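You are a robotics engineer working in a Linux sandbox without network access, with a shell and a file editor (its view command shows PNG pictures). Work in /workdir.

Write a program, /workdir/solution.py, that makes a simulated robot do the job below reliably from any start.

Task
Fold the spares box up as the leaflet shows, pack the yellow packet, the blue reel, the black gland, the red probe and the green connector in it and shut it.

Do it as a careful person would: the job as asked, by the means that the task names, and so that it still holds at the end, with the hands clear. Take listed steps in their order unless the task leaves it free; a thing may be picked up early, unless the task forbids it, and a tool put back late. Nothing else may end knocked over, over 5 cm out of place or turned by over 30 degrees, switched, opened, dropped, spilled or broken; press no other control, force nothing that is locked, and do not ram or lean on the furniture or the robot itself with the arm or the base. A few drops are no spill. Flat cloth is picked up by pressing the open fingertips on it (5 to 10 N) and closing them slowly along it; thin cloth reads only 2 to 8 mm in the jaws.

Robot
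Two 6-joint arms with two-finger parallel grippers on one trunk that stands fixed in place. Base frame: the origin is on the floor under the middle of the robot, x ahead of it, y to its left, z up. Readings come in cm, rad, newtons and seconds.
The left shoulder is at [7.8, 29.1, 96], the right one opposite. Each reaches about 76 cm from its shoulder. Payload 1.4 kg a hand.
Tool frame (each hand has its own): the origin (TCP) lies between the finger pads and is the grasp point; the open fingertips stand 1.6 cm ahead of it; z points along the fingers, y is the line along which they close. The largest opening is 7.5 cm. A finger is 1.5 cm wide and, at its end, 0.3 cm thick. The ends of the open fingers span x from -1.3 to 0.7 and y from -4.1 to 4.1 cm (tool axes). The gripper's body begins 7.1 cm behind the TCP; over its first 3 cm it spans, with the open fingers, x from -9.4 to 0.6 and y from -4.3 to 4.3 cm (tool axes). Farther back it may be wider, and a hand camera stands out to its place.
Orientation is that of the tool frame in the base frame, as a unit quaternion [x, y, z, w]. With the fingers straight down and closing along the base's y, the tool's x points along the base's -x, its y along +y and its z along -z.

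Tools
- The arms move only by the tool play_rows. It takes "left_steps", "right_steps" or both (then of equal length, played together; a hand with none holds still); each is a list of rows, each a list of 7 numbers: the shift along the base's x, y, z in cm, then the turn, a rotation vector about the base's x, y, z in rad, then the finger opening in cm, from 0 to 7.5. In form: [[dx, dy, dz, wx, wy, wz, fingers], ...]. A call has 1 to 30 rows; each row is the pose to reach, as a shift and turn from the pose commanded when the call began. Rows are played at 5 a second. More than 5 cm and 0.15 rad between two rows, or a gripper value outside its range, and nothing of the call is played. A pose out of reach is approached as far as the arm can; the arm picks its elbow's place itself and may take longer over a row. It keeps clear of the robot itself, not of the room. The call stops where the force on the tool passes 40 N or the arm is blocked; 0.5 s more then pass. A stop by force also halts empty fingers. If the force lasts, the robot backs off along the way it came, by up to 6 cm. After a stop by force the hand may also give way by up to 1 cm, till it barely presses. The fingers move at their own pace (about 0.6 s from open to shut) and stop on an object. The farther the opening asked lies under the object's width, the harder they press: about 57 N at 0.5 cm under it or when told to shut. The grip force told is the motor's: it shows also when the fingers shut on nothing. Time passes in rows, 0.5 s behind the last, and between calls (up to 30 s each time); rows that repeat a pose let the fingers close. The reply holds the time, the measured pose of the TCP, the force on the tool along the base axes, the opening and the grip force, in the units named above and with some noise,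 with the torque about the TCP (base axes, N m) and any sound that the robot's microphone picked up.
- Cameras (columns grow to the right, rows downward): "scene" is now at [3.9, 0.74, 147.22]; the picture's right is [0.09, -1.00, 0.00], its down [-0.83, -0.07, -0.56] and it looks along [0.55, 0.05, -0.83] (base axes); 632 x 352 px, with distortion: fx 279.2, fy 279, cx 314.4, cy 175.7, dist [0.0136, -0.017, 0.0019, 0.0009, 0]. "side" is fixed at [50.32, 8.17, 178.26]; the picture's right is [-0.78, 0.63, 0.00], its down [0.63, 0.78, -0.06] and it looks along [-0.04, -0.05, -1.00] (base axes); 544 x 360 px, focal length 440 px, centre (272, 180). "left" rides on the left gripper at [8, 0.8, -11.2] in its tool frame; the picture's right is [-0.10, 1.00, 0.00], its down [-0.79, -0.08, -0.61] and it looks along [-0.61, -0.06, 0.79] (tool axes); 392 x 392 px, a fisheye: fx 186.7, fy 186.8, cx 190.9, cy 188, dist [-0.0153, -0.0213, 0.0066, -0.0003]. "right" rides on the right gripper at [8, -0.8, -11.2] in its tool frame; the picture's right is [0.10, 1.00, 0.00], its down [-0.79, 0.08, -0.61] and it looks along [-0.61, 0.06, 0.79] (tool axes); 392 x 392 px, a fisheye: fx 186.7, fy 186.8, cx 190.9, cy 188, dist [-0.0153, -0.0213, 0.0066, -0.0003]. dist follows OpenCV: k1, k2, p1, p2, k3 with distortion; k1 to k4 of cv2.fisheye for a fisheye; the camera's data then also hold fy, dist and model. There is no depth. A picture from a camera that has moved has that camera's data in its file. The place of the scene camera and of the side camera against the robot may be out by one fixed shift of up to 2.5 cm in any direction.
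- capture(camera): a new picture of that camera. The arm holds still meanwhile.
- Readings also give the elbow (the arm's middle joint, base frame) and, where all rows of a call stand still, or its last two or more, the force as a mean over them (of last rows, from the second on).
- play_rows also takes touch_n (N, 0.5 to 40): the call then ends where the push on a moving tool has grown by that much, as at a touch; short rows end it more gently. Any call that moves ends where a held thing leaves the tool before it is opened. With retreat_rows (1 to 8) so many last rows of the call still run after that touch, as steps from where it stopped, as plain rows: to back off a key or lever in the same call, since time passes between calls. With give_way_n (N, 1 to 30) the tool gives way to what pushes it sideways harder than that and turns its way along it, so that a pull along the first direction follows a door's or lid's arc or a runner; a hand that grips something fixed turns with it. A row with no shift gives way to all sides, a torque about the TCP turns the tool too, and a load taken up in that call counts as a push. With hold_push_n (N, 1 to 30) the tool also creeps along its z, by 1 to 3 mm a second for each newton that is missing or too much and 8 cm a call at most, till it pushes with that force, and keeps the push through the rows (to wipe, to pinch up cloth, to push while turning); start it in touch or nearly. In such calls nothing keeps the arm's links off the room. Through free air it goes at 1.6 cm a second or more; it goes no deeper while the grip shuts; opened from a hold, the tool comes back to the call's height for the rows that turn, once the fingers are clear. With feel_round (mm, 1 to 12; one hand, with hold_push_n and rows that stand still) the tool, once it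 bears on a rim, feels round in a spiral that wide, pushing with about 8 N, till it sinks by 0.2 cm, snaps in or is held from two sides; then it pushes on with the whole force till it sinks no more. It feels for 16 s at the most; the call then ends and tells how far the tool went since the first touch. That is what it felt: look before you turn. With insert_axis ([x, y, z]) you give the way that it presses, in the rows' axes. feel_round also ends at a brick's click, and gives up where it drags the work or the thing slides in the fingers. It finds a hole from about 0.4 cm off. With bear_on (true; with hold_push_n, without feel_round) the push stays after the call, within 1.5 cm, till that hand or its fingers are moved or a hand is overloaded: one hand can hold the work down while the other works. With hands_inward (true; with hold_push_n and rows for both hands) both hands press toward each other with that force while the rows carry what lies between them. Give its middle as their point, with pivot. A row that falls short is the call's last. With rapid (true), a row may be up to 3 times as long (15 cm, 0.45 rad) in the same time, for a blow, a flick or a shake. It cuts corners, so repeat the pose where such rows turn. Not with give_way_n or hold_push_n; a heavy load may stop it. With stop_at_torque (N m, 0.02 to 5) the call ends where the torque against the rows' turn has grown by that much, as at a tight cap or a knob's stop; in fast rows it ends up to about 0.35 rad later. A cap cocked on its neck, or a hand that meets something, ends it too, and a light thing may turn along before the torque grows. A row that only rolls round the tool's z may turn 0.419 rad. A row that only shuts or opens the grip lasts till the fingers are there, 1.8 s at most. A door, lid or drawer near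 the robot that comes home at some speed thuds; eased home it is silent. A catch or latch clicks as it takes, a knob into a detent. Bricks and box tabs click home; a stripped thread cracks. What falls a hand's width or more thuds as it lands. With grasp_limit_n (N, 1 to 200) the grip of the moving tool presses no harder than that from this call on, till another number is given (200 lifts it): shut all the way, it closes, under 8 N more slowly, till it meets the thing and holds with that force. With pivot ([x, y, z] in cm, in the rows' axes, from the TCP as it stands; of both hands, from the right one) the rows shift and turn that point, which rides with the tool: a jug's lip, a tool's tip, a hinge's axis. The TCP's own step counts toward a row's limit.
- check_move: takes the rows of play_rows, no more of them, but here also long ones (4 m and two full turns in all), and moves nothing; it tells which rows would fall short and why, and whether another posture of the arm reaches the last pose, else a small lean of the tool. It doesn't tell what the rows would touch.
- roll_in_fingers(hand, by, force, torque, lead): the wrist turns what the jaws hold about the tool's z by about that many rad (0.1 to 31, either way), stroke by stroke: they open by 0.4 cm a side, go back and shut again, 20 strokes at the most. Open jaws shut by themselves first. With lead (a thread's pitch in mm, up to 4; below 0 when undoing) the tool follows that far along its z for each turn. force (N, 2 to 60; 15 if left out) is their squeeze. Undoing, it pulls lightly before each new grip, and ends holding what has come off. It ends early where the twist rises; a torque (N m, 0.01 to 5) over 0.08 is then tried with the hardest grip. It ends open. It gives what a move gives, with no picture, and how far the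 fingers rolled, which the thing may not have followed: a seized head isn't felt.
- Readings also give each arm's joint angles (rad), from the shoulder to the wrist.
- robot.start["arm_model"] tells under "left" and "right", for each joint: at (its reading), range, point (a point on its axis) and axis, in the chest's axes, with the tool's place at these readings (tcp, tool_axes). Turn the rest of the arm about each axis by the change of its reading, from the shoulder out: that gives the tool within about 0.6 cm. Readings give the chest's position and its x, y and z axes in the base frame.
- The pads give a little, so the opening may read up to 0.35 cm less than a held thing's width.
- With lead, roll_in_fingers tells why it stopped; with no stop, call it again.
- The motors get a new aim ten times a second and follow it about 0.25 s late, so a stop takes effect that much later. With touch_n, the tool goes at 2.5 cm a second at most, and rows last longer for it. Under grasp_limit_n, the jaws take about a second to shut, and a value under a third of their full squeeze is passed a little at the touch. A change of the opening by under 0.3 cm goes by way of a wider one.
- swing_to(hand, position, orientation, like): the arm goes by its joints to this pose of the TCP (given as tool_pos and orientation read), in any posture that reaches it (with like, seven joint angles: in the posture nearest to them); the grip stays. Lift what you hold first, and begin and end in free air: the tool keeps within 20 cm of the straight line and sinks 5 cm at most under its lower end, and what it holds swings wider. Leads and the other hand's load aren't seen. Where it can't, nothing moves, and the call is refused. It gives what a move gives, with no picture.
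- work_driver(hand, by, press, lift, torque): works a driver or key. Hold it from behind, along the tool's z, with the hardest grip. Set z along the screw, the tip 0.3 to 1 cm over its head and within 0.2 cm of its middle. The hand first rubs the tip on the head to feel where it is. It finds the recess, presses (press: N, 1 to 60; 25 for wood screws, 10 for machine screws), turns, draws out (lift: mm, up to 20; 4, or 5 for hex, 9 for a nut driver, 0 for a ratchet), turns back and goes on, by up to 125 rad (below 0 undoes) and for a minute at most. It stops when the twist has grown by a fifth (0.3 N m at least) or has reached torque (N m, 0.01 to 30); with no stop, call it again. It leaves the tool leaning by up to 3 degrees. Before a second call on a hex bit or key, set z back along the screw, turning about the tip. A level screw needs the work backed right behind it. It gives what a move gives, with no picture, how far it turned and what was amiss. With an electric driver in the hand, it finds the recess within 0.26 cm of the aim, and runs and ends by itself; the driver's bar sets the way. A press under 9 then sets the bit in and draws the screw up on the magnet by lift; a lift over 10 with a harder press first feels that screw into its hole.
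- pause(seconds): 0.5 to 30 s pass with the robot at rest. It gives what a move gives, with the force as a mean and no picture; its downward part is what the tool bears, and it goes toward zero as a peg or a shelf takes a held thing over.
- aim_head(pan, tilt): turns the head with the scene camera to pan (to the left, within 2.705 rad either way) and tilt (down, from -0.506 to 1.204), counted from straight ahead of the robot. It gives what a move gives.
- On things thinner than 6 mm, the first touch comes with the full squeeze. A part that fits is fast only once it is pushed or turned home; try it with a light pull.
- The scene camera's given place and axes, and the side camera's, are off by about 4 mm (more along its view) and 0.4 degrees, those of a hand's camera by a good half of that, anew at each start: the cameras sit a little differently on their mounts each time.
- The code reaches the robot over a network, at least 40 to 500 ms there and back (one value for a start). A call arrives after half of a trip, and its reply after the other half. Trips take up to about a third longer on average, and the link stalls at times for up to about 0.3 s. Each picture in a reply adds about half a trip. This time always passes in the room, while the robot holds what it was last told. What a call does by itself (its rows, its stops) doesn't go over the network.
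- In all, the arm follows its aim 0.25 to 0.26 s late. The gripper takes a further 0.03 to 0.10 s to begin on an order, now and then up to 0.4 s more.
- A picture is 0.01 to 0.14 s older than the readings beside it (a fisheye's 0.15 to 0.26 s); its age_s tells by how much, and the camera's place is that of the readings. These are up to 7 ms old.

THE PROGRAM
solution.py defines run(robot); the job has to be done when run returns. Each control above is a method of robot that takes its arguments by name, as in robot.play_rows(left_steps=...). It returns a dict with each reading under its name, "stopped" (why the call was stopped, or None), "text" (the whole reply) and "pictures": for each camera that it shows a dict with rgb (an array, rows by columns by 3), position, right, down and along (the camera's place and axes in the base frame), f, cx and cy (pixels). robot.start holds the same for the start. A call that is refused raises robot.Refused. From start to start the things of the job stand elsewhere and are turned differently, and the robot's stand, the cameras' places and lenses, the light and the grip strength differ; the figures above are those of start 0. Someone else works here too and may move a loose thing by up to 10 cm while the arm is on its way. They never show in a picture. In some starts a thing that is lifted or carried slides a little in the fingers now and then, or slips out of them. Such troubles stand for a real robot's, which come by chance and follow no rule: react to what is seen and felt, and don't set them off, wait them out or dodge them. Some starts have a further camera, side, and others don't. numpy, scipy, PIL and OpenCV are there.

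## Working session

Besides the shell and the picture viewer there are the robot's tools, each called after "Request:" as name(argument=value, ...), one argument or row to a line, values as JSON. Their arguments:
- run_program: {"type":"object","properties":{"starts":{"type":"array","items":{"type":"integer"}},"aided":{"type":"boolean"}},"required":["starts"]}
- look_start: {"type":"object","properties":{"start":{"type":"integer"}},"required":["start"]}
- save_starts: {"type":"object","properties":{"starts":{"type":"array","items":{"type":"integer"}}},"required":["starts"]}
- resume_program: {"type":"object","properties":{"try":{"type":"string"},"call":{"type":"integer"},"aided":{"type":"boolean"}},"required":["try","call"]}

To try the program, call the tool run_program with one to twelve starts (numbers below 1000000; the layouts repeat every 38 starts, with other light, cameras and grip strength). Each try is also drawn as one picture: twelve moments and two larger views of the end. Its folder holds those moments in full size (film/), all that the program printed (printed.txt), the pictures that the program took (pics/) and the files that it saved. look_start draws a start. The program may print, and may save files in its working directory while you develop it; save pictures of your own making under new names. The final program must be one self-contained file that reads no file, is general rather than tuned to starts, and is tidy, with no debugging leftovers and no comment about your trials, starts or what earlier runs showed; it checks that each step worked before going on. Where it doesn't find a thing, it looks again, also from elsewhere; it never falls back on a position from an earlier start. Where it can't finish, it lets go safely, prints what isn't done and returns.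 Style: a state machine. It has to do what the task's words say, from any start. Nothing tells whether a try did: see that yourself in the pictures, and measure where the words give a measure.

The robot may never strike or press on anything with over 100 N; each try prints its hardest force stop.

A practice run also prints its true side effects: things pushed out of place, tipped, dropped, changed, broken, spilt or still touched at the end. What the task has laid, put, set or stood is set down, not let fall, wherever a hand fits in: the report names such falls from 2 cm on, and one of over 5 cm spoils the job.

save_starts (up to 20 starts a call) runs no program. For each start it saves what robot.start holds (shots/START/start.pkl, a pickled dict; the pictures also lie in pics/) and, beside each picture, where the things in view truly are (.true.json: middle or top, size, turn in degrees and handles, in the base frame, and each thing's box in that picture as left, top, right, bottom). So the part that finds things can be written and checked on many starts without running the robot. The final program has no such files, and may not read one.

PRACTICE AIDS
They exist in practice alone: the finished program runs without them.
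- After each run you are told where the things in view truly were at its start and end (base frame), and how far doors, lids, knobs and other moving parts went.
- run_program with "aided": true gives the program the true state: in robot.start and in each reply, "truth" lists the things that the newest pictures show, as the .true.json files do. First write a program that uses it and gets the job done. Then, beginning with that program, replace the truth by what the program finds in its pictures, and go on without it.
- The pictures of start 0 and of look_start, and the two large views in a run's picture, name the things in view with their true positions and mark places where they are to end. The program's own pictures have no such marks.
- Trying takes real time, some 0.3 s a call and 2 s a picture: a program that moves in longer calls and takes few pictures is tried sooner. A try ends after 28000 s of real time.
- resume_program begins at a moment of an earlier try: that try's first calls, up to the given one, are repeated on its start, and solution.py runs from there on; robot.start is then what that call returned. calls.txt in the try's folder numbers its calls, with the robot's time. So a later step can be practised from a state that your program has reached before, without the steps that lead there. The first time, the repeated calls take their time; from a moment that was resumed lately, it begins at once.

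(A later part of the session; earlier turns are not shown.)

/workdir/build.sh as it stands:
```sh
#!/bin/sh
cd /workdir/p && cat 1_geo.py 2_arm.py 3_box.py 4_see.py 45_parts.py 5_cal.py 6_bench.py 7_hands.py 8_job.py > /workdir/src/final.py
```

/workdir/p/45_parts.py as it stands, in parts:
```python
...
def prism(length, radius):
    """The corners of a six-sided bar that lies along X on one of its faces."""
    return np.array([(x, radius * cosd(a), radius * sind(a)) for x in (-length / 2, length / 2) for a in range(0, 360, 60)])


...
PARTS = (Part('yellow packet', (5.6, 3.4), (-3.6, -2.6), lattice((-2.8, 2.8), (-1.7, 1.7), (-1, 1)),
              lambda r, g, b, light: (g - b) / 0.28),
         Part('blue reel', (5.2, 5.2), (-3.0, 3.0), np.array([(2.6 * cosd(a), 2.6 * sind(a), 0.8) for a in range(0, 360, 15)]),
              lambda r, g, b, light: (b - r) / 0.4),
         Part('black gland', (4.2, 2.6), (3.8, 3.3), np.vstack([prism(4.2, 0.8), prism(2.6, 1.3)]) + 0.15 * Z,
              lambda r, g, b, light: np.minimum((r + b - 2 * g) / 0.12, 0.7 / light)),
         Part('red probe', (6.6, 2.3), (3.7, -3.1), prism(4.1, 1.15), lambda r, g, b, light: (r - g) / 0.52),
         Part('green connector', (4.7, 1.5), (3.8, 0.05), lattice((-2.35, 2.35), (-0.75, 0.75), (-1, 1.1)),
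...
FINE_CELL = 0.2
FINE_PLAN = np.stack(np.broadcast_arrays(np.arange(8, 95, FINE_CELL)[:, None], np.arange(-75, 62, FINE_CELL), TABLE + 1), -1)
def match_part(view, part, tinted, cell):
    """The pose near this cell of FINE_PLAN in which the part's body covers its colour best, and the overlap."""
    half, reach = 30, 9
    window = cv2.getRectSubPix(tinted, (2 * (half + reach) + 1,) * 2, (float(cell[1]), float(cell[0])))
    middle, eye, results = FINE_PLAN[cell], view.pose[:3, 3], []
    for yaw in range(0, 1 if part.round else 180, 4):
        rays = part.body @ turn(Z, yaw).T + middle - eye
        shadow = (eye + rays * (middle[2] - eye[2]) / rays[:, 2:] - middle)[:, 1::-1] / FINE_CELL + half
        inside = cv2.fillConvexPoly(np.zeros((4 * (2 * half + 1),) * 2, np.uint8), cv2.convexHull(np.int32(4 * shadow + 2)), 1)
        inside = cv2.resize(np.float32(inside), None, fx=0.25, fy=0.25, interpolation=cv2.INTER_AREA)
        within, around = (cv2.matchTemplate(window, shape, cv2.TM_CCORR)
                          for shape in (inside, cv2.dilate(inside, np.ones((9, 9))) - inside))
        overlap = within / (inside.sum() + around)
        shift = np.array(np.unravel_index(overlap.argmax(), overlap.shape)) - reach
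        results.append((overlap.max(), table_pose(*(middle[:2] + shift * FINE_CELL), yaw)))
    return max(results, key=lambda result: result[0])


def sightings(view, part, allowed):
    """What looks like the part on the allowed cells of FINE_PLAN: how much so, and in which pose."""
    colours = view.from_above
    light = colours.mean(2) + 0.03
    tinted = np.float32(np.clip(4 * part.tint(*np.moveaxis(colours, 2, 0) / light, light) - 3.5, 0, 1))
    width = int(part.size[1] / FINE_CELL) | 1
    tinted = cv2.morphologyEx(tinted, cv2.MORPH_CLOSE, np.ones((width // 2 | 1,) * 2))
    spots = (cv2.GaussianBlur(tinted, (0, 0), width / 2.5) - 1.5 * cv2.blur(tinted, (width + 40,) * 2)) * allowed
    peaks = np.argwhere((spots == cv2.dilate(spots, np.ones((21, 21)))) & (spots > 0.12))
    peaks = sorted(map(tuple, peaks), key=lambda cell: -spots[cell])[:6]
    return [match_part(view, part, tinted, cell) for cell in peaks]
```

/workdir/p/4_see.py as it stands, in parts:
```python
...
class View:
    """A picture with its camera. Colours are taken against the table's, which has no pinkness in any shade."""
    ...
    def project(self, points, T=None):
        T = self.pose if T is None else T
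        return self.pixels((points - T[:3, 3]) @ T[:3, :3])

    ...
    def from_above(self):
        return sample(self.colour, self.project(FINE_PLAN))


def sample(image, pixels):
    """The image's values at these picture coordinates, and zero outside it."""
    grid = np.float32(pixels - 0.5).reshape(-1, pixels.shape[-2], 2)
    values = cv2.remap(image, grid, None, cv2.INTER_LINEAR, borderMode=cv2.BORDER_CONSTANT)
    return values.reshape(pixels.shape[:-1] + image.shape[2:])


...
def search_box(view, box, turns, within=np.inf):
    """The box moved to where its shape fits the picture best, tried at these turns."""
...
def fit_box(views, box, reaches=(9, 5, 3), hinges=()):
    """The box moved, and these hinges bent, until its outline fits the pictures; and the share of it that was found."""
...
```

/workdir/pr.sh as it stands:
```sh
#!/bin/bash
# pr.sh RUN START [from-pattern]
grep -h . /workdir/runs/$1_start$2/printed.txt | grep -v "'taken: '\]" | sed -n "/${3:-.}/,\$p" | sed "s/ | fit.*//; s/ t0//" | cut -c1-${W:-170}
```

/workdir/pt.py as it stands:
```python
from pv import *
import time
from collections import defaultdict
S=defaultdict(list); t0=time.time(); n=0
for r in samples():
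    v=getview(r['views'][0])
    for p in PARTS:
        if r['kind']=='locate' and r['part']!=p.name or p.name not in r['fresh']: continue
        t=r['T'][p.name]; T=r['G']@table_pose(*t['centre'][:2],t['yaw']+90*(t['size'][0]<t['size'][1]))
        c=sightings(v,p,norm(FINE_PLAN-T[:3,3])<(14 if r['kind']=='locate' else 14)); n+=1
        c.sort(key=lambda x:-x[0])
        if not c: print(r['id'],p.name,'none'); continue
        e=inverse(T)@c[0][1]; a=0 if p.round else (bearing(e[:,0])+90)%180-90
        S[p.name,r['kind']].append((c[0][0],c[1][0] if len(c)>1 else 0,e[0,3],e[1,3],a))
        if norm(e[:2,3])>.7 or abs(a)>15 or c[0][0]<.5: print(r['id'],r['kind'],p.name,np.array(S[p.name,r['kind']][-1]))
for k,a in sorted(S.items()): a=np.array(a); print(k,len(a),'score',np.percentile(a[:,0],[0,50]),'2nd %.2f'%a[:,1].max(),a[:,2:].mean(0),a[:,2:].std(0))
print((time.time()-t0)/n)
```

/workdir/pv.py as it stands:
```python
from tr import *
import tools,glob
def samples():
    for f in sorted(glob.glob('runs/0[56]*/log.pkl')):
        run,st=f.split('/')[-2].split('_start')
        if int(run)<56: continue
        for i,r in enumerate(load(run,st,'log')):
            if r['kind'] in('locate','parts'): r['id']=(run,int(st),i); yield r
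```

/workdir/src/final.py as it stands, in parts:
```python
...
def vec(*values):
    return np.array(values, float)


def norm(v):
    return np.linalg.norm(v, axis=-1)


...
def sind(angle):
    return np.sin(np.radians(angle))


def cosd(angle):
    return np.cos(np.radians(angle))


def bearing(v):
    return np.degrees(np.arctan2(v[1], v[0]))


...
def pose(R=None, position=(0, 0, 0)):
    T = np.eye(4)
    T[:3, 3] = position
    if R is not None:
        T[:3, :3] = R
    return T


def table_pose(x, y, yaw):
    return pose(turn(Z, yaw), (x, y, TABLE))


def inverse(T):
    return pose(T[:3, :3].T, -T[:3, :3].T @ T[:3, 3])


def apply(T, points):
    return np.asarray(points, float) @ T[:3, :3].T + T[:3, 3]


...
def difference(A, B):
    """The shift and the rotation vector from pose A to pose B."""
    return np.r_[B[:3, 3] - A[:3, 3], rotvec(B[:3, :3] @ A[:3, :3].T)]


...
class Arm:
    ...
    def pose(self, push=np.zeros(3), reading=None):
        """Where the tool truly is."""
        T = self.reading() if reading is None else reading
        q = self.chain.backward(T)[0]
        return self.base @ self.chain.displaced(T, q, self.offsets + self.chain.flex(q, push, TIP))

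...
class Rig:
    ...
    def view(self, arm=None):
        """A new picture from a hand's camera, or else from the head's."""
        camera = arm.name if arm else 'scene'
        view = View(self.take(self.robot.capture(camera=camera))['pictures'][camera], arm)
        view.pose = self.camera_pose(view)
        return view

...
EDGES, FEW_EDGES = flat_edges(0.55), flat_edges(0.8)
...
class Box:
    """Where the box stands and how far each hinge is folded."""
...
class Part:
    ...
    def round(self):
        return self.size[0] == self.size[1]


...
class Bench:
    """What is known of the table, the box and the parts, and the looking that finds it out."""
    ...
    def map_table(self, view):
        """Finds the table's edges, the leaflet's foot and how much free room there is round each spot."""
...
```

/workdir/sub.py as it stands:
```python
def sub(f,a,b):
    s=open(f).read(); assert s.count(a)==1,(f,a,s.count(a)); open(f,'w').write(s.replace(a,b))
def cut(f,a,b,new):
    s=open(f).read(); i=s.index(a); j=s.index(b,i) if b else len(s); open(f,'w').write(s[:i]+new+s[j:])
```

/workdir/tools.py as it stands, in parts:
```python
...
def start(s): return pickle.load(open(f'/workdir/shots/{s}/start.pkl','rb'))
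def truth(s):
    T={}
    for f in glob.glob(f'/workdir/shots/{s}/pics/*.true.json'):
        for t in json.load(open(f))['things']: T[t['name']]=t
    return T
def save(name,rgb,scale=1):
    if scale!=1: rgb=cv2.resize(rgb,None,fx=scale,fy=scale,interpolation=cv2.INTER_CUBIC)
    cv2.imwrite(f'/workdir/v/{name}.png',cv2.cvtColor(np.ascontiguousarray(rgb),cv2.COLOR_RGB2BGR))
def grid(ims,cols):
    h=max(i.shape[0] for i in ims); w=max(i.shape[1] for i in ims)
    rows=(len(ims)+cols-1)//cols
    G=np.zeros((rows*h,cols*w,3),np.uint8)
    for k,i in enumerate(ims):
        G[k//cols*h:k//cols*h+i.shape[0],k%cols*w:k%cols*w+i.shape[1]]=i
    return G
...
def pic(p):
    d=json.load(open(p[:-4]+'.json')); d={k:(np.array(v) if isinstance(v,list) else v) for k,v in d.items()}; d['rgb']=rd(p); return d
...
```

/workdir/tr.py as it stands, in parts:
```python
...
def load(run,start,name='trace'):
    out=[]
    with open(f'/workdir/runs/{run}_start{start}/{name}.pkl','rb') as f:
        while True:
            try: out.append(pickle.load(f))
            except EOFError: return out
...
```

View /workdir/v/loc.png

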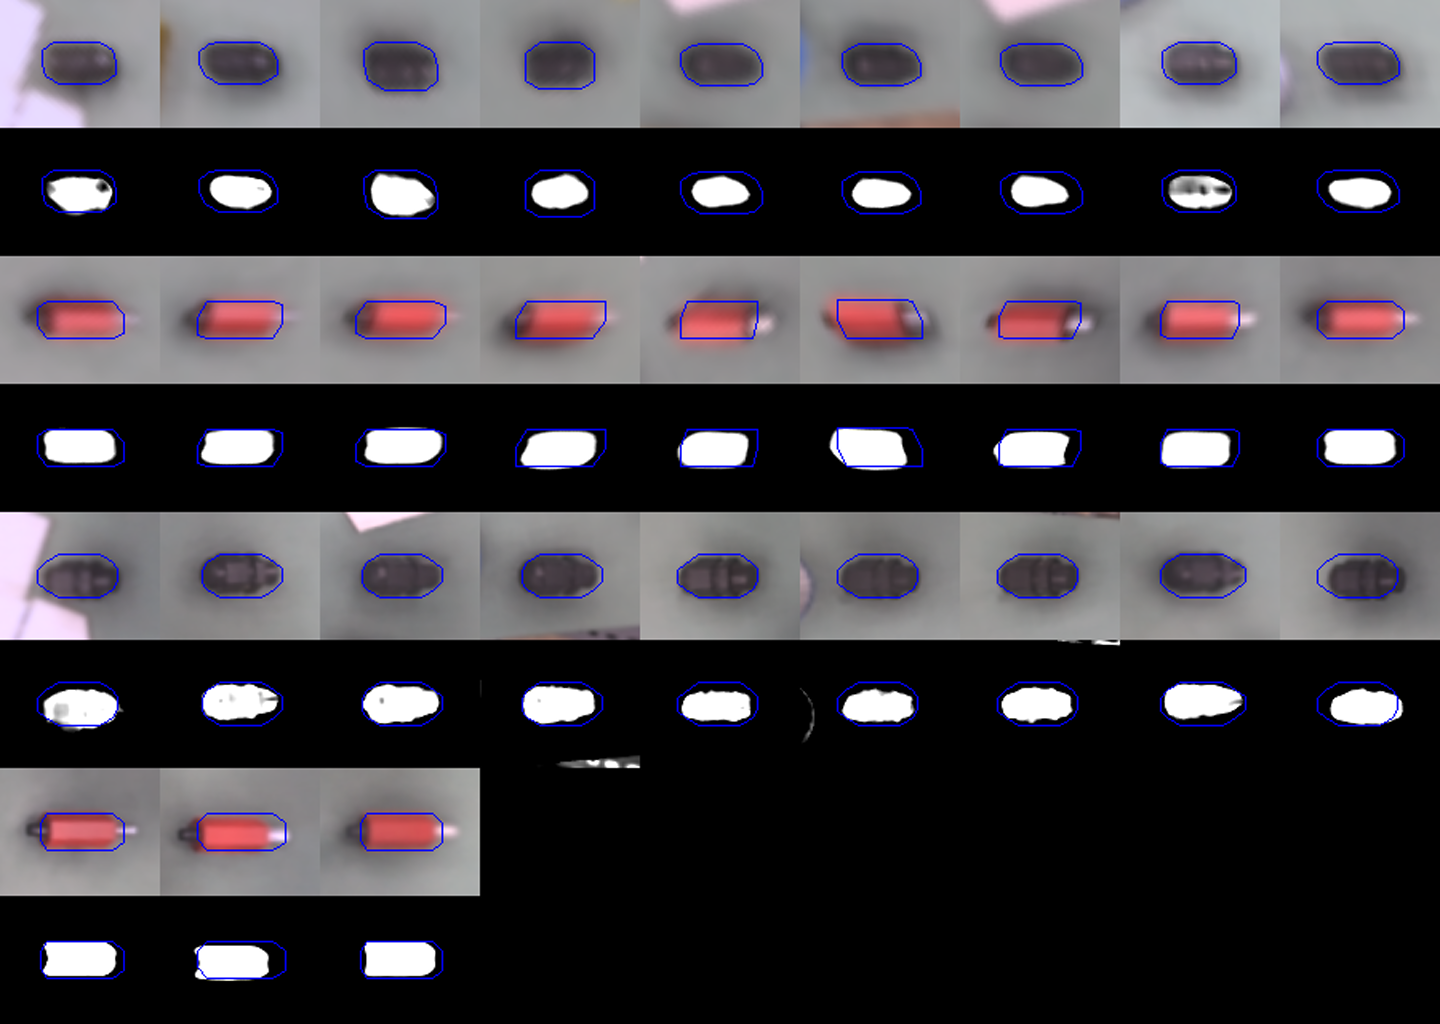

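```bash
cd /workdir && python3 - <<'E'
from sub import *
f='p/45_parts.py'
sub(f,"np.vstack([prism(4.2, 0.8), prism(2.6, 1.3)]) + 0.15 * Z,","np.vstack([prism(4, 0.7), prism(2.4, 1.2)]) + 0.15 * Z,")
sub(f,"np.minimum((r + b - 2 * g) / 0.12, 0.7 / light)","np.minimum((r + b - 2 * g) / 0.07, 0.76 / light)")
sub(f,"prism(4.1, 1.15)","prism(3.5, 1.15)")
cut(f,'def sightings',None,'''def sightings(view, part, allowed):
    """What looks like the part, lying on table or card, on the allowed cells of FINE_PLAN: how much so, and its pose."""
    light = view.from_above.mean(2) + 0.03
    red, green, blue = np.moveaxis(view.from_above, 2, 0) / light
    plain = np.float32((np.abs(red - blue) < 0.15) & (np.abs(red + blue - 2 * green - 0.15) < 0.23) &
                       ((light > 0.7) | (red + blue - 2 * green < 0.07) & (light > 0.4)))
    tinted = np.float32(np.clip(4 * part.tint(red, green, blue, light) - 3.5, 0, 1))
    width = int(part.size[1] / FINE_CELL) | 1
    tinted = cv2.morphologyEx(tinted, cv2.MORPH_CLOSE, np.ones((width // 2 | 1,) * 2))
    spots = (cv2.GaussianBlur(tinted, (0, 0), width / 2.5) - 1.5 * cv2.blur(tinted, (width + 40,) * 2)) * allowed
    peaks = np.argwhere((spots == cv2.dilate(spots, np.ones((21, 21)))) & (spots > 0.12))
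    ring = np.array([(cosd(a), sind(a)) for a in range(0, 360, 10)]) / FINE_CELL
    found = []
    for cell in sorted(map(tuple, peaks), key=lambda cell: -spots[cell])[:6]:
        overlap, place = match_part(view, part, tinted, cell)
        around = ring * (vec(*part.size) / 2 + 1.1) @ place[:2, :2].T + (place[:2, 3] - FINE_PLAN[0, 0, :2]) / FINE_CELL
        found.append((overlap * min(1, 0.35 + sample(plain, around[:, ::-1] + 0.5).mean()), place))
    return found
''')
E
./build.sh; python3 pt.py
```

```text
('056', 33, 0) parts red probe [ 0.87  0.   -0.78  0.09 -0.8 ]
('056', 33, 2) parts red probe [ 0.86  0.   -0.78  0.09 -0.8 ]
('056', 33, 4) parts red probe [ 0.86  0.   -0.78  0.09 -0.8 ]
('057', 15, 10) parts black gland [ 0.78  0.28 -0.13 -0.12 16.3 ]
('057', 33, 0) parts red probe [ 0.87  0.   -0.78  0.09 -0.8 ]
('057', 33, 2) parts red probe [ 0.87  0.   -0.78  0.09 -0.8 ]
('057', 33, 4) parts red probe [ 0.86  0.   -0.78  0.09 -0.8 ]
('058', 33, 0) parts red probe [ 0.88  0.   -0.78  0.09  3.2 ]
('058', 33, 2) parts red probe [ 0.87  0.   -0.78  0.09  3.2 ]
('058', 33, 4) parts red probe [ 0.87  0.   -0.78  0.09  3.2 ]
('058', 33, 30) parts red probe [ 0.87  0.   -0.78  0.09  3.2 ]
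('058', 33, 37) locate red probe [ 0.86  0.   -0.78  0.09 -0.8 ]
('058', 7, 4) locate black gland [0.85 0.63 0.7  0.12 2.04]
('black gland', 'locate') 17 score [0.76 0.85] 2nd 0.63 [-0.02  0.   -1.86] [0.3  0.14 2.23]
('black gland', 'parts') 72 score [0.75 0.83] 2nd 0.56 [ 0.02 -0.04  0.47] [0.13 0.22 6.42]
('blue reel', 'locate') 15 score [0.94 0.95] 2nd 0.00 [-0.16 -0.05  0.  ] [0.12 0.18 0.  ]
('blue reel', 'parts') 72 score [0.89 0.93] 2nd 0.00 [0.01 0.02 0.  ] [0.09 0.16 0.  ]
('green connector', 'locate') 10 score [0.57 0.78] 2nd 0.00 [ 0.07 -0.07 -1.3 ] [0.17 0.2  1.27]
('green connector', 'parts') 72 score [0.55 0.87] 2nd 0.00 [ 0.06 -0.    0.34] [0.12 0.16 2.36]
('red probe', 'locate') 7 score [0.86 0.88] 2nd 0.00 [-0.34 -0.1  -0.01] [0.18 0.09 2.27]
('red probe', 'parts') 72 score [0.79 0.84] 2nd 0.00 [-0.3   0.01 -0.75] [0.26 0.08 2.05]
('yellow packet', 'locate') 9 score [0.89 0.91] 2nd 0.05 [0.09 0.04 0.47] [0.19 0.08 0.92]
('yellow packet', 'parts') 72 score [0.52 0.64] 2nd 0.30 [-0.02  0.07  2.3 ] [0.13 0.2  3.73]
0.14799140914205158
```

```bash
cd /workdir && python3 - <<'E'
from sub import *
f='p/45_parts.py'
sub(f,"(vec(*part.size) / 2 + 1.1)","(0.6 * vec(*part.size) + 1.3)")
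E
./build.sh; cat > pt2.py <<'E'
from pv import *
for s in range(38):
    st=tools.start(s); T=tools.truth(s); v=View(st['pictures']['scene'],None); b=T['spares box']
    class R: pass
    B=Bench(R()); B.box=Box(table_pose(*b['centre'][:2],b['yaw'])); B.box,sh=fit_box([v],B.box); B.map_table(v)
    ok=(FINE_PLAN[...,0]>B.front_edge-1)&(FINE_PLAN[...,1]<B.left_edge+1)
    out=''
    for p in PARTS:
        c=sightings(v,p,ok); t=vec(*T[p.name]['centre'])
        g=[x for x,P in c if norm(P[:2,3]-t[:2])<2.5]; o=sorted([(x,P) for x,P in c if norm(P[:2,3]-t[:2])>=2.5 and x>.4],key=lambda k:-k[0])
        out+=' | %s %s'%(p.name[:3],'%.2f'%g[0] if g else '----')+''.join(' (%.2f %.0f,%.0f)'%(x,*P[:2,3]) for x,P in o[:2])
    print(s,'%.2f e%.0f l%.0f'%(sh,B.front_edge,B.left_edge),out)
E
python3 pt2.py; python3 pt.py | tail -11
```

```text
0 0.94 e29 l28  | yel 0.88 | blu 0.56 | bla ---- (0.63 44,22) (0.62 38,-72) | red 0.82 (0.47 40,-72) | gre 0.89
1 0.84 e32 l39  | yel ---- (0.86 47,33) | blu ---- (0.91 34,29) | bla ---- (0.77 43,23) (0.73 57,-11) | red 0.86 | gre ---- (0.87 62,-33)
2 0.72 e19 l44  | yel 0.89 | blu 0.93 | bla 0.82 (0.73 29,-65) (0.65 29,-57) | red 0.85 (0.55 30,-72) | gre 0.90
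3 0.98 e30 l37  | yel 0.90 | blu 0.93 | bla 0.85 (0.63 38,-64) (0.62 39,-71) | red 0.87 | gre 0.83
4 0.92 e23 l52  | yel 0.88 | blu ---- (0.93 36,45) | bla ---- (0.83 25,25) (0.70 44,-2) | red 0.85 | gre 0.89
5 0.98 e30 l36  | yel ---- | blu 0.92 | bla ---- (0.66 38,-59) (0.64 38,-47) | red 0.83 (0.49 39,-60) | gre 0.94
6 0.88 e30 l39  | yel ---- (0.92 52,35) | blu 0.91 | bla 0.85 (0.71 52,-14) (0.63 45,-28) | red 0.88 | gre 0.79
7 0.96 e20 l32  | yel 0.89 | blu 0.90 | bla 0.86 (0.68 51,-30) (0.59 42,-47) | red 0.86 | gre 0.34
8 0.81 e20 l48  | yel 0.72 | blu 0.92 | bla ---- (0.71 43,-55) (0.67 41,-2) | red 0.83 | gre 0.90
9 0.73 e24 l54  | yel 0.92 | blu 0.91 | bla 0.85 (0.62 38,10) (0.61 28,1) | red ---- (0.47 31,5) | gre 0.85
10 0.99 e29 l37  | yel 0.90 | blu 0.93 | bla 0.77 (0.67 44,-16) (0.59 42,-62) | red ---- | gre 0.90
11 0.98 e32 l51  | yel 0.85 (0.44 49,54) | blu 0.92 | bla 0.75 (0.69 41,-62) (0.65 41,-56) | red 0.87 (0.54 42,-64) (0.47 55,-59) | gre ---- (0.91 67,-29)
12 0.89 e36 l43  | yel 0.94 | blu ---- | bla 0.77 (0.67 57,28) (0.67 45,-52) | red 0.86 | gre ----
13 0.88 e22 l41  | yel 0.23 | blu 0.92 | bla 0.80 (0.71 51,-12) (0.67 58,18) | red ---- (0.88 32,-34) (0.52 49,-68) | gre 0.86
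14 0.93 e29 l42  | yel 0.90 | blu 0.92 | bla 0.77 (0.61 43,-58) (0.61 39,-58) | red 0.86 (0.64 40,-73) | gre 0.88
15 0.91 e26 l36  | yel ---- | blu 0.92 | bla ---- (0.67 34,-72) (0.65 34,-64) | red 0.80 | gre ----
16 0.85 e30 l32  | yel 0.88 | blu ---- | bla ---- (0.69 52,-71) (0.68 47,3) | red ---- | gre 0.74
17 0.98 e24 l38  | yel 0.89 | blu 0.93 | bla 0.87 (0.66 35,-70) (0.63 33,-63) | red 0.85 | gre 0.90
18 0.81 e20 l36  | yel 0.87 | blu 0.91 | bla ---- (0.66 37,21) (0.64 45,10) | red 0.87 | gre 0.86
19 0.88 e22 l48  | yel ---- (0.45 63,43) | blu 0.34 | bla ---- (0.70 31,-68) (0.67 55,19) | red ---- (0.87 33,-34) (0.66 32,-68) | gre ---- (0.85 43,-30)
20 0.85 e26 l32  | yel ---- | blu 0.91 | bla 0.84 (0.72 56,-24) (0.63 46,16) | red ---- (0.86 35,-41) | gre ---- (0.82 43,-45) (0.82 43,-45)
21 0.90 e24 l23  | yel 0.88 | blu 0.82 | bla 0.90 (0.68 43,13) (0.65 52,-27) | red ---- | gre 0.20
22 0.94 e20 l40  | yel 0.65 | blu 0.96 | bla 0.66 (0.66 51,-13) (0.66 53,26) | red 0.88 | gre ----
23 0.85 e24 l47  | yel 0.93 | blu ---- | bla 0.79 (0.67 44,-12) (0.65 51,30) | red ---- (0.64 47,-63) | gre 0.89
24 0.84 e19 l38  | yel 0.36 | blu 0.92 | bla 0.88 (0.72 48,9) (0.71 47,-11) | red 0.84 | gre 0.86
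25 0.79 e21 l43  | yel 0.87 | blu 0.92 | bla 0.77 (0.66 51,10) (0.64 52,-21) | red 0.14 | gre 0.71
26 0.90 e20 l48  | yel 0.92 | blu 0.92 | bla 0.81 (0.65 37,-17) (0.63 45,-5) | red 0.84 | gre 0.84
27 0.87 e25 l46  | yel 0.87 | blu 0.91 | bla 0.82 (0.70 47,-10) (0.62 40,-23) | red 0.89 | gre 0.82
28 0.93 e25 l31  | yel 0.89 | blu 0.91 | bla 0.85 (0.67 57,-24) (0.60 51,-38) | red 0.88 | gre 0.77
29 0.92 e30 l32  | yel 0.91 | blu 0.93 | bla 0.80 (0.67 58,-26) (0.62 54,-42) | red ---- | gre 0.50
30 0.93 e20 l32  | yel 0.89 | blu ---- | bla ---- (0.71 46,8) (0.68 58,-35) | red ---- | gre 0.47
31 0.88 e26 l34  | yel ---- (0.90 43,27) | blu 0.93 | bla 0.67 (0.63 51,-10) (0.60 46,-22) | red 0.59 | gre 0.23
32 0.79 e25 l48  | yel 0.38 | blu ---- | bla 0.83 (0.71 50,-8) (0.68 43,-38) | red 0.86 | gre 0.77
33 0.93 e24 l36  | yel 0.90 | blu ---- | bla 0.87 (0.72 34,-71) (0.66 33,-65) | red 0.90 (0.64 47,-68) (0.53 34,-72) | gre 0.87
34 0.94 e18 l48  | yel 0.92 | blu 0.89 | bla ---- (0.70 23,-66) (0.67 23,-60) | red 0.88 (0.51 23,-67) (0.48 37,-62) | gre 0.90
35 0.95 e32 l50  | yel ---- (0.89 59,41) | blu ---- (0.88 68,41) | bla ---- (0.84 64,31) (0.69 40,-65) | red ---- (0.86 63,-33) (0.60 41,-66) | gre ---- (0.87 74,-23)
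36 0.95 e31 l32  | yel 0.92 | blu 0.95 | bla 0.85 (0.64 40,-69) (0.61 46,-68) | red ---- | gre 0.70
37 0.93 e22 l36  | yel 0.87 | blu 0.92 | bla 0.84 (0.70 26,-72) (0.66 42,-14) | red 0.88 | gre ----
('black gland', 'locate') 17 score [0.76 0.85] 2nd 0.63 [-0.02  0.   -1.86] [0.3  0.14 2.23]
('black gland', 'parts') 72 score [0.75 0.83] 2nd 0.54 [ 0.02 -0.04  0.47] [0.13 0.22 6.42]
('blue reel', 'locate') 15 score [0.94 0.95] 2nd 0.00 [-0.16 -0.05  0.  ] [0.12 0.18 0.  ]
('blue reel', 'parts') 72 score [0.91 0.93] 2nd 0.00 [0.01 0.02 0.  ] [0.09 0.16 0.  ]
('green connector', 'locate') 10 score [0.57 0.78] 2nd 0.00 [ 0.07 -0.07 -1.3 ] [0.17 0.2  1.27]
('green connector', 'parts') 72 score [0.55 0.87] 2nd 0.00 [ 0.06 -0.    0.34] [0.12 0.16 2.36]
('red probe', 'locate') 7 score [0.86 0.88] 2nd 0.00 [-0.34 -0.1  -0.01] [0.18 0.09 2.27]
('red probe', 'parts') 72 score [0.79 0.84] 2nd 0.00 [-0.3   0.01 -0.75] [0.26 0.08 2.05]
('yellow packet', 'locate') 9 score [0.89 0.91] 2nd 0.07 [0.09 0.04 0.47] [0.19 0.08 0.92]
('yellow packet', 'parts') 72 score [0.76 0.9 ] 2nd 0.33 [-0.02  0.07  2.3 ] [0.13 0.2  3.73]
0.14673139661122736
```

```bash
cd /workdir && python3 - <<'E'
from sub import *
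f='p/45_parts.py'
sub(f,"np.ones((9, 9))) - inside","np.ones((19, 19))) - inside")
sub(f,"min(1, 0.35 + sample","min(1, 0.15 + sample")
sub('pt2.py','<2.5]','<5]'); sub('pt2.py','>=2.5 and x>.4','>=5 and x>.5')
E
./build.sh; python3 pt2.py;  python3 pt.py | tail -11
```

```text
0 0.94 e29 l28  | yel 0.88 | blu 0.42 | bla ---- (0.57 44,23) | red 0.82 | gre 0.89
1 0.84 e32 l39  | yel 0.86 | blu 0.91 | bla 0.77 (0.69 57,-11) (0.59 43,-34) | red 0.86 | gre 0.87
2 0.72 e19 l44  | yel 0.88 | blu 0.93 | bla 0.82 (0.69 29,-65) (0.59 49,23) | red 0.85 (0.55 30,-72) | gre 0.90
3 0.98 e30 l37  | yel 0.90 | blu 0.93 | bla 0.85 (0.52 38,-64) | red 0.87 | gre 0.79
4 0.92 e23 l52  | yel 0.88 | blu 0.93 | bla 0.78 (0.66 44,-2) (0.54 27,-18) | red 0.85 | gre 0.89
5 0.98 e30 l36  | yel ---- | blu 0.77 | bla ---- (0.55 38,-59) (0.53 39,-54) | red 0.83 | gre 0.94
6 0.88 e30 l39  | yel 0.92 | blu 0.91 | bla 0.85 (0.67 52,-14) | red 0.88 | gre 0.79
7 0.96 e20 l32  | yel 0.77 | blu 0.90 | bla 0.86 (0.60 50,-30) | red 0.86 | gre 0.34
8 0.81 e20 l48  | yel 0.61 | blu 0.86 | bla ---- (0.67 43,-55) (0.63 41,-2) | red 0.83 | gre 0.90
9 0.73 e24 l54  | yel 0.92 | blu 0.91 | bla 0.85 (0.51 38,9) | red 0.46 | gre 0.85
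10 0.99 e29 l37  | yel 0.82 | blu 0.93 | bla 0.77 (0.61 44,-16) (0.51 43,-63) | red ---- | gre 0.90
11 0.98 e32 l51  | yel 0.85 | blu 0.92 | bla 0.75 (0.62 41,-63) (0.59 45,-30) | red 0.87 (0.54 42,-64) | gre 0.91
12 0.89 e36 l43  | yel 0.94 | blu ---- | bla 0.77 (0.65 45,-52) (0.61 40,-30) | red 0.86 | gre ----
13 0.88 e22 l41  | yel 0.21 | blu 0.92 | bla 0.80 (0.69 51,-12) (0.61 58,18) | red 0.88 | gre 0.86
14 0.93 e29 l42  | yel 0.90 | blu 0.92 | bla 0.77 | red 0.86 (0.50 40,-73) | gre 0.88
15 0.91 e26 l36  | yel ---- | blu 0.88 | bla ---- (0.65 34,-72) (0.56 34,-65) | red 0.80 | gre ----
16 0.85 e30 l32  | yel 0.88 | blu ---- | bla ---- (0.66 53,-71) (0.62 47,3) | red 0.14 | gre 0.74
17 0.98 e24 l38  | yel 0.89 | blu 0.93 | bla 0.87 (0.59 35,-70) (0.52 48,-35) | red 0.85 | gre 0.90
18 0.81 e20 l36  | yel 0.80 | blu 0.91 | bla ---- (0.63 45,10) (0.56 29,-46) | red 0.87 | gre 0.86
19 0.88 e22 l48  | yel 0.35 | blu 0.29 | bla 0.44 (0.65 31,-68) (0.60 32,-32) | red 0.87 (0.66 32,-68) | gre 0.85
20 0.85 e26 l32  | yel ---- | blu 0.91 | bla 0.84 (0.67 56,-24) | red 0.86 | gre 0.82
21 0.90 e24 l23  | yel 0.88 | blu 0.82 | bla 0.90 (0.60 43,13) (0.55 52,-27) | red ---- | gre 0.20
22 0.94 e20 l40  | yel 0.65 | blu 0.96 | bla 0.64 (0.60 51,-13) (0.58 26,-40) | red 0.88 | gre 0.30
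23 0.85 e24 l47  | yel 0.93 | blu ---- | bla 0.79 (0.64 44,-12) (0.60 51,30) | red ---- (0.50 47,-63) | gre 0.89
24 0.84 e19 l38  | yel 0.29 | blu 0.92 | bla 0.88 (0.70 48,9) (0.69 47,-11) | red 0.84 | gre 0.86
25 0.79 e21 l43  | yel 0.87 | blu 0.92 | bla 0.76 (0.56 51,10) (0.56 35,-56) | red 0.11 | gre 0.71
26 0.90 e20 l48  | yel 0.92 | blu 0.92 | bla 0.81 (0.63 45,-5) (0.52 37,-17) | red 0.67 | gre 0.84
27 0.87 e25 l46  | yel 0.87 | blu 0.91 | bla 0.82 (0.68 47,-10) | red 0.89 | gre 0.82
28 0.93 e25 l31  | yel 0.89 | blu 0.91 | bla 0.85 (0.58 57,-24) | red 0.76 | gre 0.69
29 0.92 e30 l32  | yel 0.91 | blu 0.93 | bla 0.80 (0.56 58,-26) | red ---- | gre 0.50
30 0.93 e20 l32  | yel 0.89 | blu ---- | bla ---- (0.68 46,8) (0.59 58,-35) | red ---- | gre 0.47
31 0.88 e26 l34  | yel 0.90 | blu 0.93 | bla 0.55 (0.51 51,-10) | red 0.43 | gre 0.18
32 0.79 e25 l48  | yel 0.30 | blu ---- | bla 0.81 (0.66 43,-38) (0.66 50,-8) | red 0.86 | gre 0.77
33 0.93 e24 l36  | yel 0.90 | blu ---- | bla 0.87 (0.61 34,-71) (0.58 34,-65) | red 0.90 | gre 0.87
34 0.94 e18 l48  | yel 0.92 | blu 0.89 | bla ---- (0.65 55,31) (0.58 23,-66) | red 0.88 (0.51 23,-67) | gre 0.90
35 0.95 e32 l50  | yel 0.86 | blu 0.88 | bla 0.84 (0.58 40,-65) (0.54 40,-59) | red 0.86 (0.60 41,-66) | gre 0.87
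36 0.95 e31 l32  | yel 0.92 | blu 0.95 | bla 0.85 (0.54 40,-69) | red ---- | gre 0.70
37 0.93 e22 l36  | yel 0.87 | blu 0.92 | bla 0.84 (0.69 26,-72) (0.59 49,-4) | red 0.88 | gre ----
('black gland', 'locate') 17 score [0.76 0.85] 2nd 0.46 [-0.02  0.   -1.63] [0.3  0.14 2.44]
('black gland', 'parts') 72 score [0.75 0.83] 2nd 0.43 [ 0.02 -0.04  0.53] [0.13 0.22 6.31]
('blue reel', 'locate') 15 score [0.92 0.95] 2nd 0.00 [-0.16 -0.05  0.  ] [0.12 0.18 0.  ]
('blue reel', 'parts') 72 score [0.75 0.93] 2nd 0.00 [0.01 0.02 0.  ] [0.09 0.16 0.  ]
('green connector', 'locate') 10 score [0.57 0.78] 2nd 0.00 [ 0.07 -0.07 -1.3 ] [0.17 0.2  1.27]
('green connector', 'parts') 72 score [0.55 0.87] 2nd 0.00 [ 0.06 -0.    0.34] [0.12 0.16 2.36]
('red probe', 'locate') 7 score [0.86 0.88] 2nd 0.00 [-0.34 -0.1  -0.01] [0.18 0.09 2.27]
('red probe', 'parts') 72 score [0.79 0.84] 2nd 0.00 [-0.3   0.01 -0.75] [0.26 0.08 2.05]
('yellow packet', 'locate') 9 score [0.89 0.91] 2nd 0.05 [0.09 0.04 0.47] [0.19 0.08 0.92]
('yellow packet', 'parts') 72 score [0.74 0.88] 2nd 0.23 [-0.02  0.07  2.3 ] [0.13 0.2  3.73]
0.13689324673283043
```

```bash
cd /workdir && ls runs/058_start2/pics runs/058_start20/pics | head -12; python3 - <<'E'
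from tr import *
import tools,glob
ims=[]
for st in (2,20):
  for f in sorted(glob.glob(f'runs/058_start{st}/pics/*scene.png'))[1:3]:
    p=tools.pic(f); v=View(p,None); b0=search_box(v, Box(table_pose(45, 0, 0)), np.arange(0, 360, 4)); b,sh=fit_box([v],b0); print(f,b0.pose[:2,3],bearing(b0.pose[:,0]),b.pose[:2,3],bearing(b.pose[:,0]),sh)
    im=p['rgb'].copy()
    for q in v.project(b.place(EDGES).point): cv2.circle(im,tuple(np.int32(q)),0,(255,0,0))
    ims.append(im)
tools.save('ov',tools.grid(ims,2),1.2)
E
```

```text
runs/058_start2/pics:
000_left.json
000_left.png
000_right.json
000_right.png
000_scene.json
000_scene.png
000_side.json
000_side.png
008_scene.json
008_scene.png
011_scene.json
runs/058_start2/pics/008_scene.png [33.  -0.5] 175.99999999982396 [32.36 -0.77] 174.55421841402787 0.7226890756302521
runs/058_start2/pics/011_scene.png [33. -1.] 175.99999999982396 [32.38 -0.9 ] 174.50299993305924 0.7107438016528925
runs/058_start20/pics/008_scene.png [48. -6.] 175.99999999982396 [47.86 -6.1 ] 177.9231472393128 0.9795918367346939
runs/058_start20/pics/011_scene.png [48.5 -6.5] 175.99999999982396 [48.19 -6.47] 177.90845678677442 0.9556451612903226
```

View /workdir/v/ov.png

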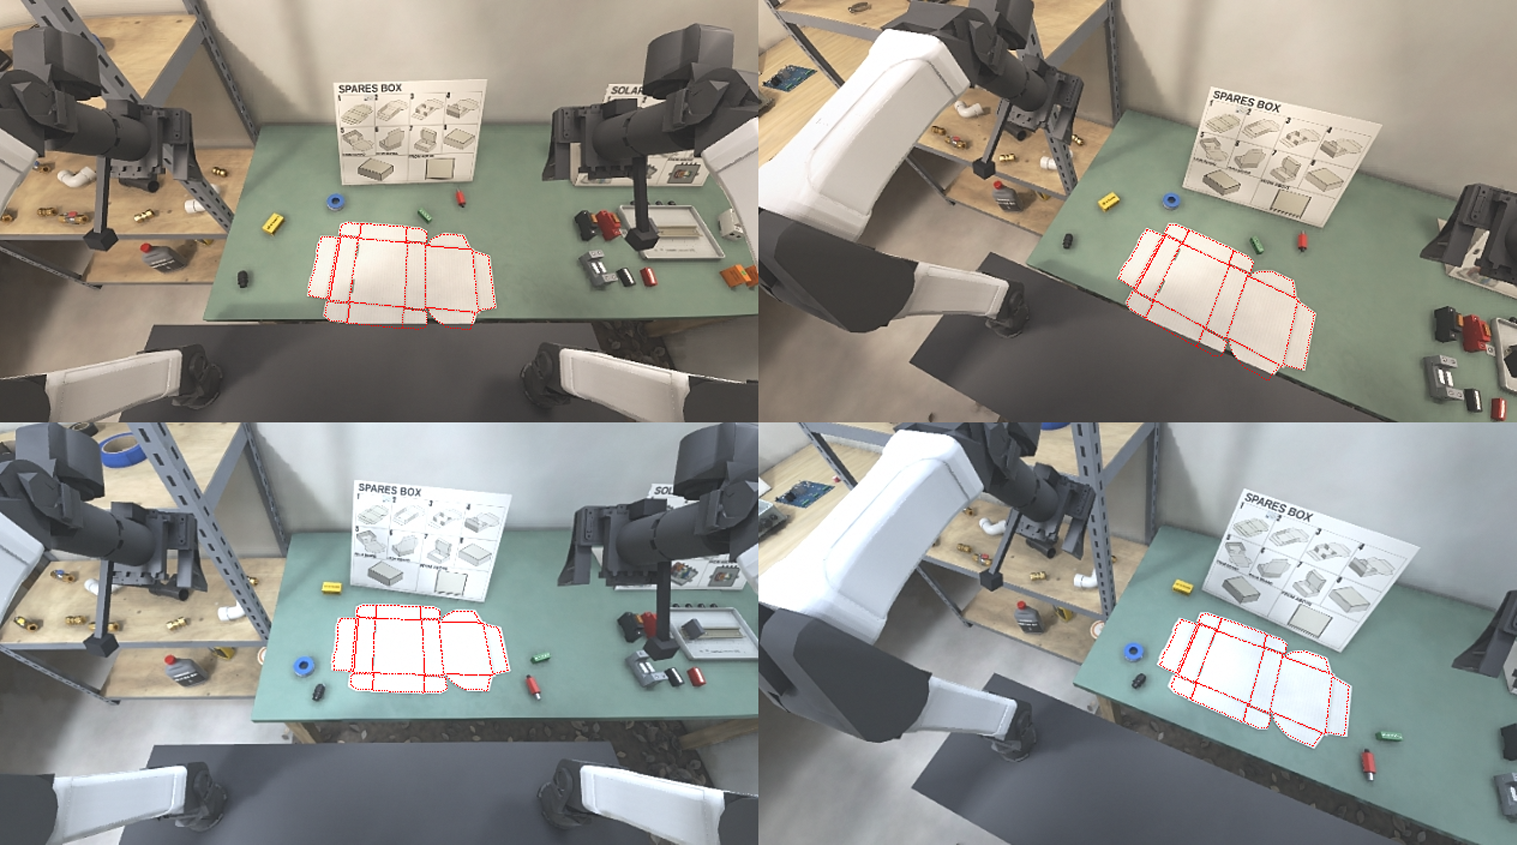

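```bash
cd /workdir && python3 - <<'E'
from tr import *
for st in (33,8,14,15,1,20):
    T=load('058',st); k=[i for i,r in enumerate(T) if 'lock_front' in r['who']]
    first=[i for i in k if i<k[0]+12][:6]
    print('start',st)
    for i in [first[0]-1]+first:
        r=T[i]; B=inverse(r['box'])
        for n,a in r['arms'].items():
            if a['goal'] is None: continue
            G,gap,push,at=a['goal']
            print('  ',r['n'],r['k'].get('grasp_limit_n'),'is',apply(B@a['pose'],at),'rot',np.degrees(B[:3,:3]@difference(G,a['pose'])[3:]).round(0),'gap',a['gap'],a['ff'],'F',(B[:3,:3]@a['force']).round(0),(r['stop'] or '')[25:60])
E
for s in 33 8 14 15 1 20; do W=150 ./pr.sh 058 $s lock_front | head -8 | grep -E "heard|look" | head -3; done
```

```text
start 33
   246 200 is [ 3.79 -4.43  2.27] rot [6. 0. 0.] gap 2.57 2.8 F [-0.  0. -0.] 
   247 45 is [ 3.98 -5.66  2.04] rot [ 3. -1.  1.] gap 0.98 42.4 F [ 3. -6.  6.] 
   248 45 is [ 3.81 -6.03  2.14] rot [0. 1. 0.] gap 0.86 40.2 F [-0.  1.  7.] 
   249 13 is [ 3.84 -6.03  2.11] rot [0. 1. 0.] gap 0.86 13.0 F [ 3. -1.  6.] 
   250 13 is [ 3.82 -5.89  1.3 ] rot [ 1.  1. -0.] gap 0.92 14.5 F [ 1.  1. 20.] 
   251 13 is [ 3.77 -6.09  1.31] rot [0. 1. 0.] gap 0.91 14.2 F [ 1. -0.  4.] 
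   252 None is [ 4.32 -3.71  1.52] rot [ 0. -0. -0.] gap 6.55 0.1 F [-0.  1. -0.] 
start 8
   262 200 is [ 3.97 -4.49  1.58] rot [ 1. -0. -0.] gap 2.65 1.7 F [ 1. -0.  3.] 
   263 45 is [ 3.97 -5.71  1.69] rot [ 2. -0.  1.] gap 0.98 41.4 F [ 2. -4.  6.] 
   264 45 is [ 3.88 -6.09  1.63] rot [-0.  0.  0.] gap 0.85 39.6 F [ 4. -1.  6.] 
   265 13 is [ 3.87 -6.09  1.64] rot [-0.  0.  0.] gap 0.85 39.9 F [2. 1. 5.] 
   266 13 is [ 3.79 -6.15  0.81] rot [-0.  1. -0.] gap 0.94 14.2 F [-1.  2. 16.] 
   267 13 is [ 3.85 -6.18  0.76] rot [0. 0. 0.] gap 0.94 13.9 F [0. 1. 1.] 
   268 None is [ 4.24 -3.72  1.54] rot [-0. -0. -0.] gap 6.53 0.1 F [ 0. -1. -1.] 
start 14
   248 200 is [ 4.12 -4.39  1.41] rot [ 1. -0. -0.] gap 2.86 1.0 F [-1.  0.  1.] 
   249 45 is [ 4.16 -5.54  1.46] rot [ 3. -1.  1.] gap 0.97 41.3 F [ 4. -5.  4.] 
   250 45 is [ 4.03 -5.93  1.38] rot [-0. -0.  0.] gap 0.88 38.1 F [1. 0. 4.] 
   251 13 is [ 4.04 -5.93  1.38] rot [-0. -0.  0.] gap 0.88 38.5 F [ 0. -0.  3.] 
   252 13 is [ 4.05 -5.91  1.19] rot [ 0.  0. -0.] gap 0.88 16.6 F [ 1.  1. 21.] 
   253 13 is [ 4.01 -6.02  1.26] rot [ 0.  0. -0.] gap 0.88 16.3 F [ 1. -0.  6.] 
   254 None is [ 4.46 -3.81  1.26] rot [-1. -1. -0.] gap 6.55 0.0 F [-0.  0. -1.] 
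start 15
   395 200 is [-3.84 -4.48  1.87] rot [ 1. -0. -0.] gap 3.15 0.4 F [1. 1. 0.] 
   396 45 is [-3.99 -5.54  1.89] rot [ 2.  0. -1.] gap 0.98 40.5 F [-3. -3.  4.] 
   397 45 is [-3.99 -5.82  1.76] rot [ 0. -0.  0.] gap 0.84 40.7 F [-0. -1.  3.] 
   398 13 is [-3.88 -5.93  1.8 ] rot [ 0. -0. -0.] gap 0.84 40.1 F [-0.  0.  2.] 
   399 13 is [-3.95 -6.23  1.49] rot [-0. -1.  0.] gap 0.94 15.2 F [ 0.  1. 21.] 
   400 13 is [-3.83 -6.04  1.41] rot [ 0. -1.  0.] gap 0.93 14.3 F [0. 1. 3.] 
   401 None is [-4.32 -3.73  1.85] rot [-1.  0.  0.] gap 6.49 0.0 F [ 0. -0. -1.] 
start 1
   283 200 is [ 4.09 -4.47  1.64] rot [ 1. -0.  0.] gap 2.58 1.4 F [-0.  0.  2.] 
   284 45 is [ 4.07 -5.72  1.68] rot [ 2. -1.  1.] gap 1.04 41.8 F [ 3. -5.  6.] 
   285 45 is [ 3.98 -6.08  1.67] rot [-0. -0.  0.] gap 0.84 42.1 F [ 1. -0.  6.] 
   286 13 is [ 3.98 -6.08  1.68] rot [-0. -0.  0.] gap 0.84 41.8 F [ 1. -1.  5.] 
   287 13 is [ 3.92 -5.98  1.7 ] rot [ 0.  0. -0.] gap 0.84 41.8 F [ 3. -0. 24.] 
   288 13 is [ 3.92 -6.15  1.7 ] rot [0. 0. 0.] gap 0.84 42.0 F [ 2. -2.  7.] 
   289 None is [ 3.72 -3.06  1.99] rot [1. 1. 0.] gap 6.51 0.3 F [1. 1. 1.] 
start 20
   307 200 is [ 4.04 -4.62  1.41] rot [ 1. -0. -0.] gap 2.62 0.9 F [-0. -1.  2.] 
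   308 45 is [ 4.08 -5.81  1.63] rot [ 2. -0.  1.] gap 0.94 41.3 F [ 3. -5.  5.] 
   309 45 is [ 4.06 -6.07  1.4 ] rot [-1.  0.  0.] gap 0.84 38.6 F [-1.  1.  3.] 
   310 13 is [ 3.98 -6.14  1.41] rot [-0.  0.  0.] gap 0.9 15.8 F [ 2. -1.  4.] 
   311 13 is [ 3.89 -6.06  1.41] rot [ 0.  1. -0.] gap 0.9 16.1 F [ 1.  0. 18.] 
   312 13 is [ 3.92 -6.25  1.39] rot [-0.  0.  0.] gap 0.9 15.0 F [ 1. -2.  3.] 
   313 None is [ 3.45 -2.89  2.3 ] rot [1. 1. 0.] gap 6.52 0.0 F [-0.  0. -1.] 
   ! 250 ['heard: click, click']
  look 509s FW=90 WT=79 IW=100 LS=89 LFE=90 LBE=94 RS=89 RFE=90 RBE=91 @41.0,0.7,183
  look 546s FW=90 WT=79 IW=100 LS=89 LFE=90 LBE=94 LW=6 RS=89 RFE=90 RBE=91 @41.1,0.6,184
  look 548s FW=90 WT=76 IW=103 LS=89? LFE=90 LBE=92? RS=89? RFE=90 RBE=90? @39.4,0.6,178
   ! 279 ['heard: click, click']
  look 570s FW=90 WT=84 IW=96 LS=89? LFE=90 LBE=92? RS=89? RFE=90 RBE=90? @39.4,0.6,178
  look 579s FW=90 WT=75 IW=104 LS=89 LFE=90 LBE=95 RS=88 RFE=90 RBE=93 @41.0,0.1,181
   ! 270 ['heard: click, click']
  look 604s FW=90 WT=85 IW=95 LS=89? LFE=90 LBE=95? RS=89? RFE=90 RBE=93? @41.0,0.2,181
  look 827s FW=90 WT=78 IW=101 LS=89 LFE=90 LBE=91 RS=89? RFE=90 RBE=94 @39.8,-0.9,359
   ! 418 ['heard: click, click']
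  look 853s FW=90 WT=85 IW=94 LS=89 LFE=90 LBE=91? RS=89? RFE=90 RBE=94? @39.8,-0.9,359
  look 590s FW=52 WT=46 IW=67 LS=87 LFE=88 LBE=94 RS=87 RFE=88 RBE=92 @39.5,-0.3,180
  look 640s FW=52 WT=16 IW=68 LS=87 LFE=90 LBE=94 RS=87 RFE=88 RBE=92 @39.6,-0.4,180
  look 733s FW=52 WT=33 IW=68 LS=86 LFE=89 LBE=94 RS=86 RFE=89 RBE=94 @39.3,0.3,179
  look 777s FW=52 WT=20 IW=68 LS=86 LFE=97 LBE=94 RS=86 RFE=93 RBE=94 @39.2,-0.5,180
```

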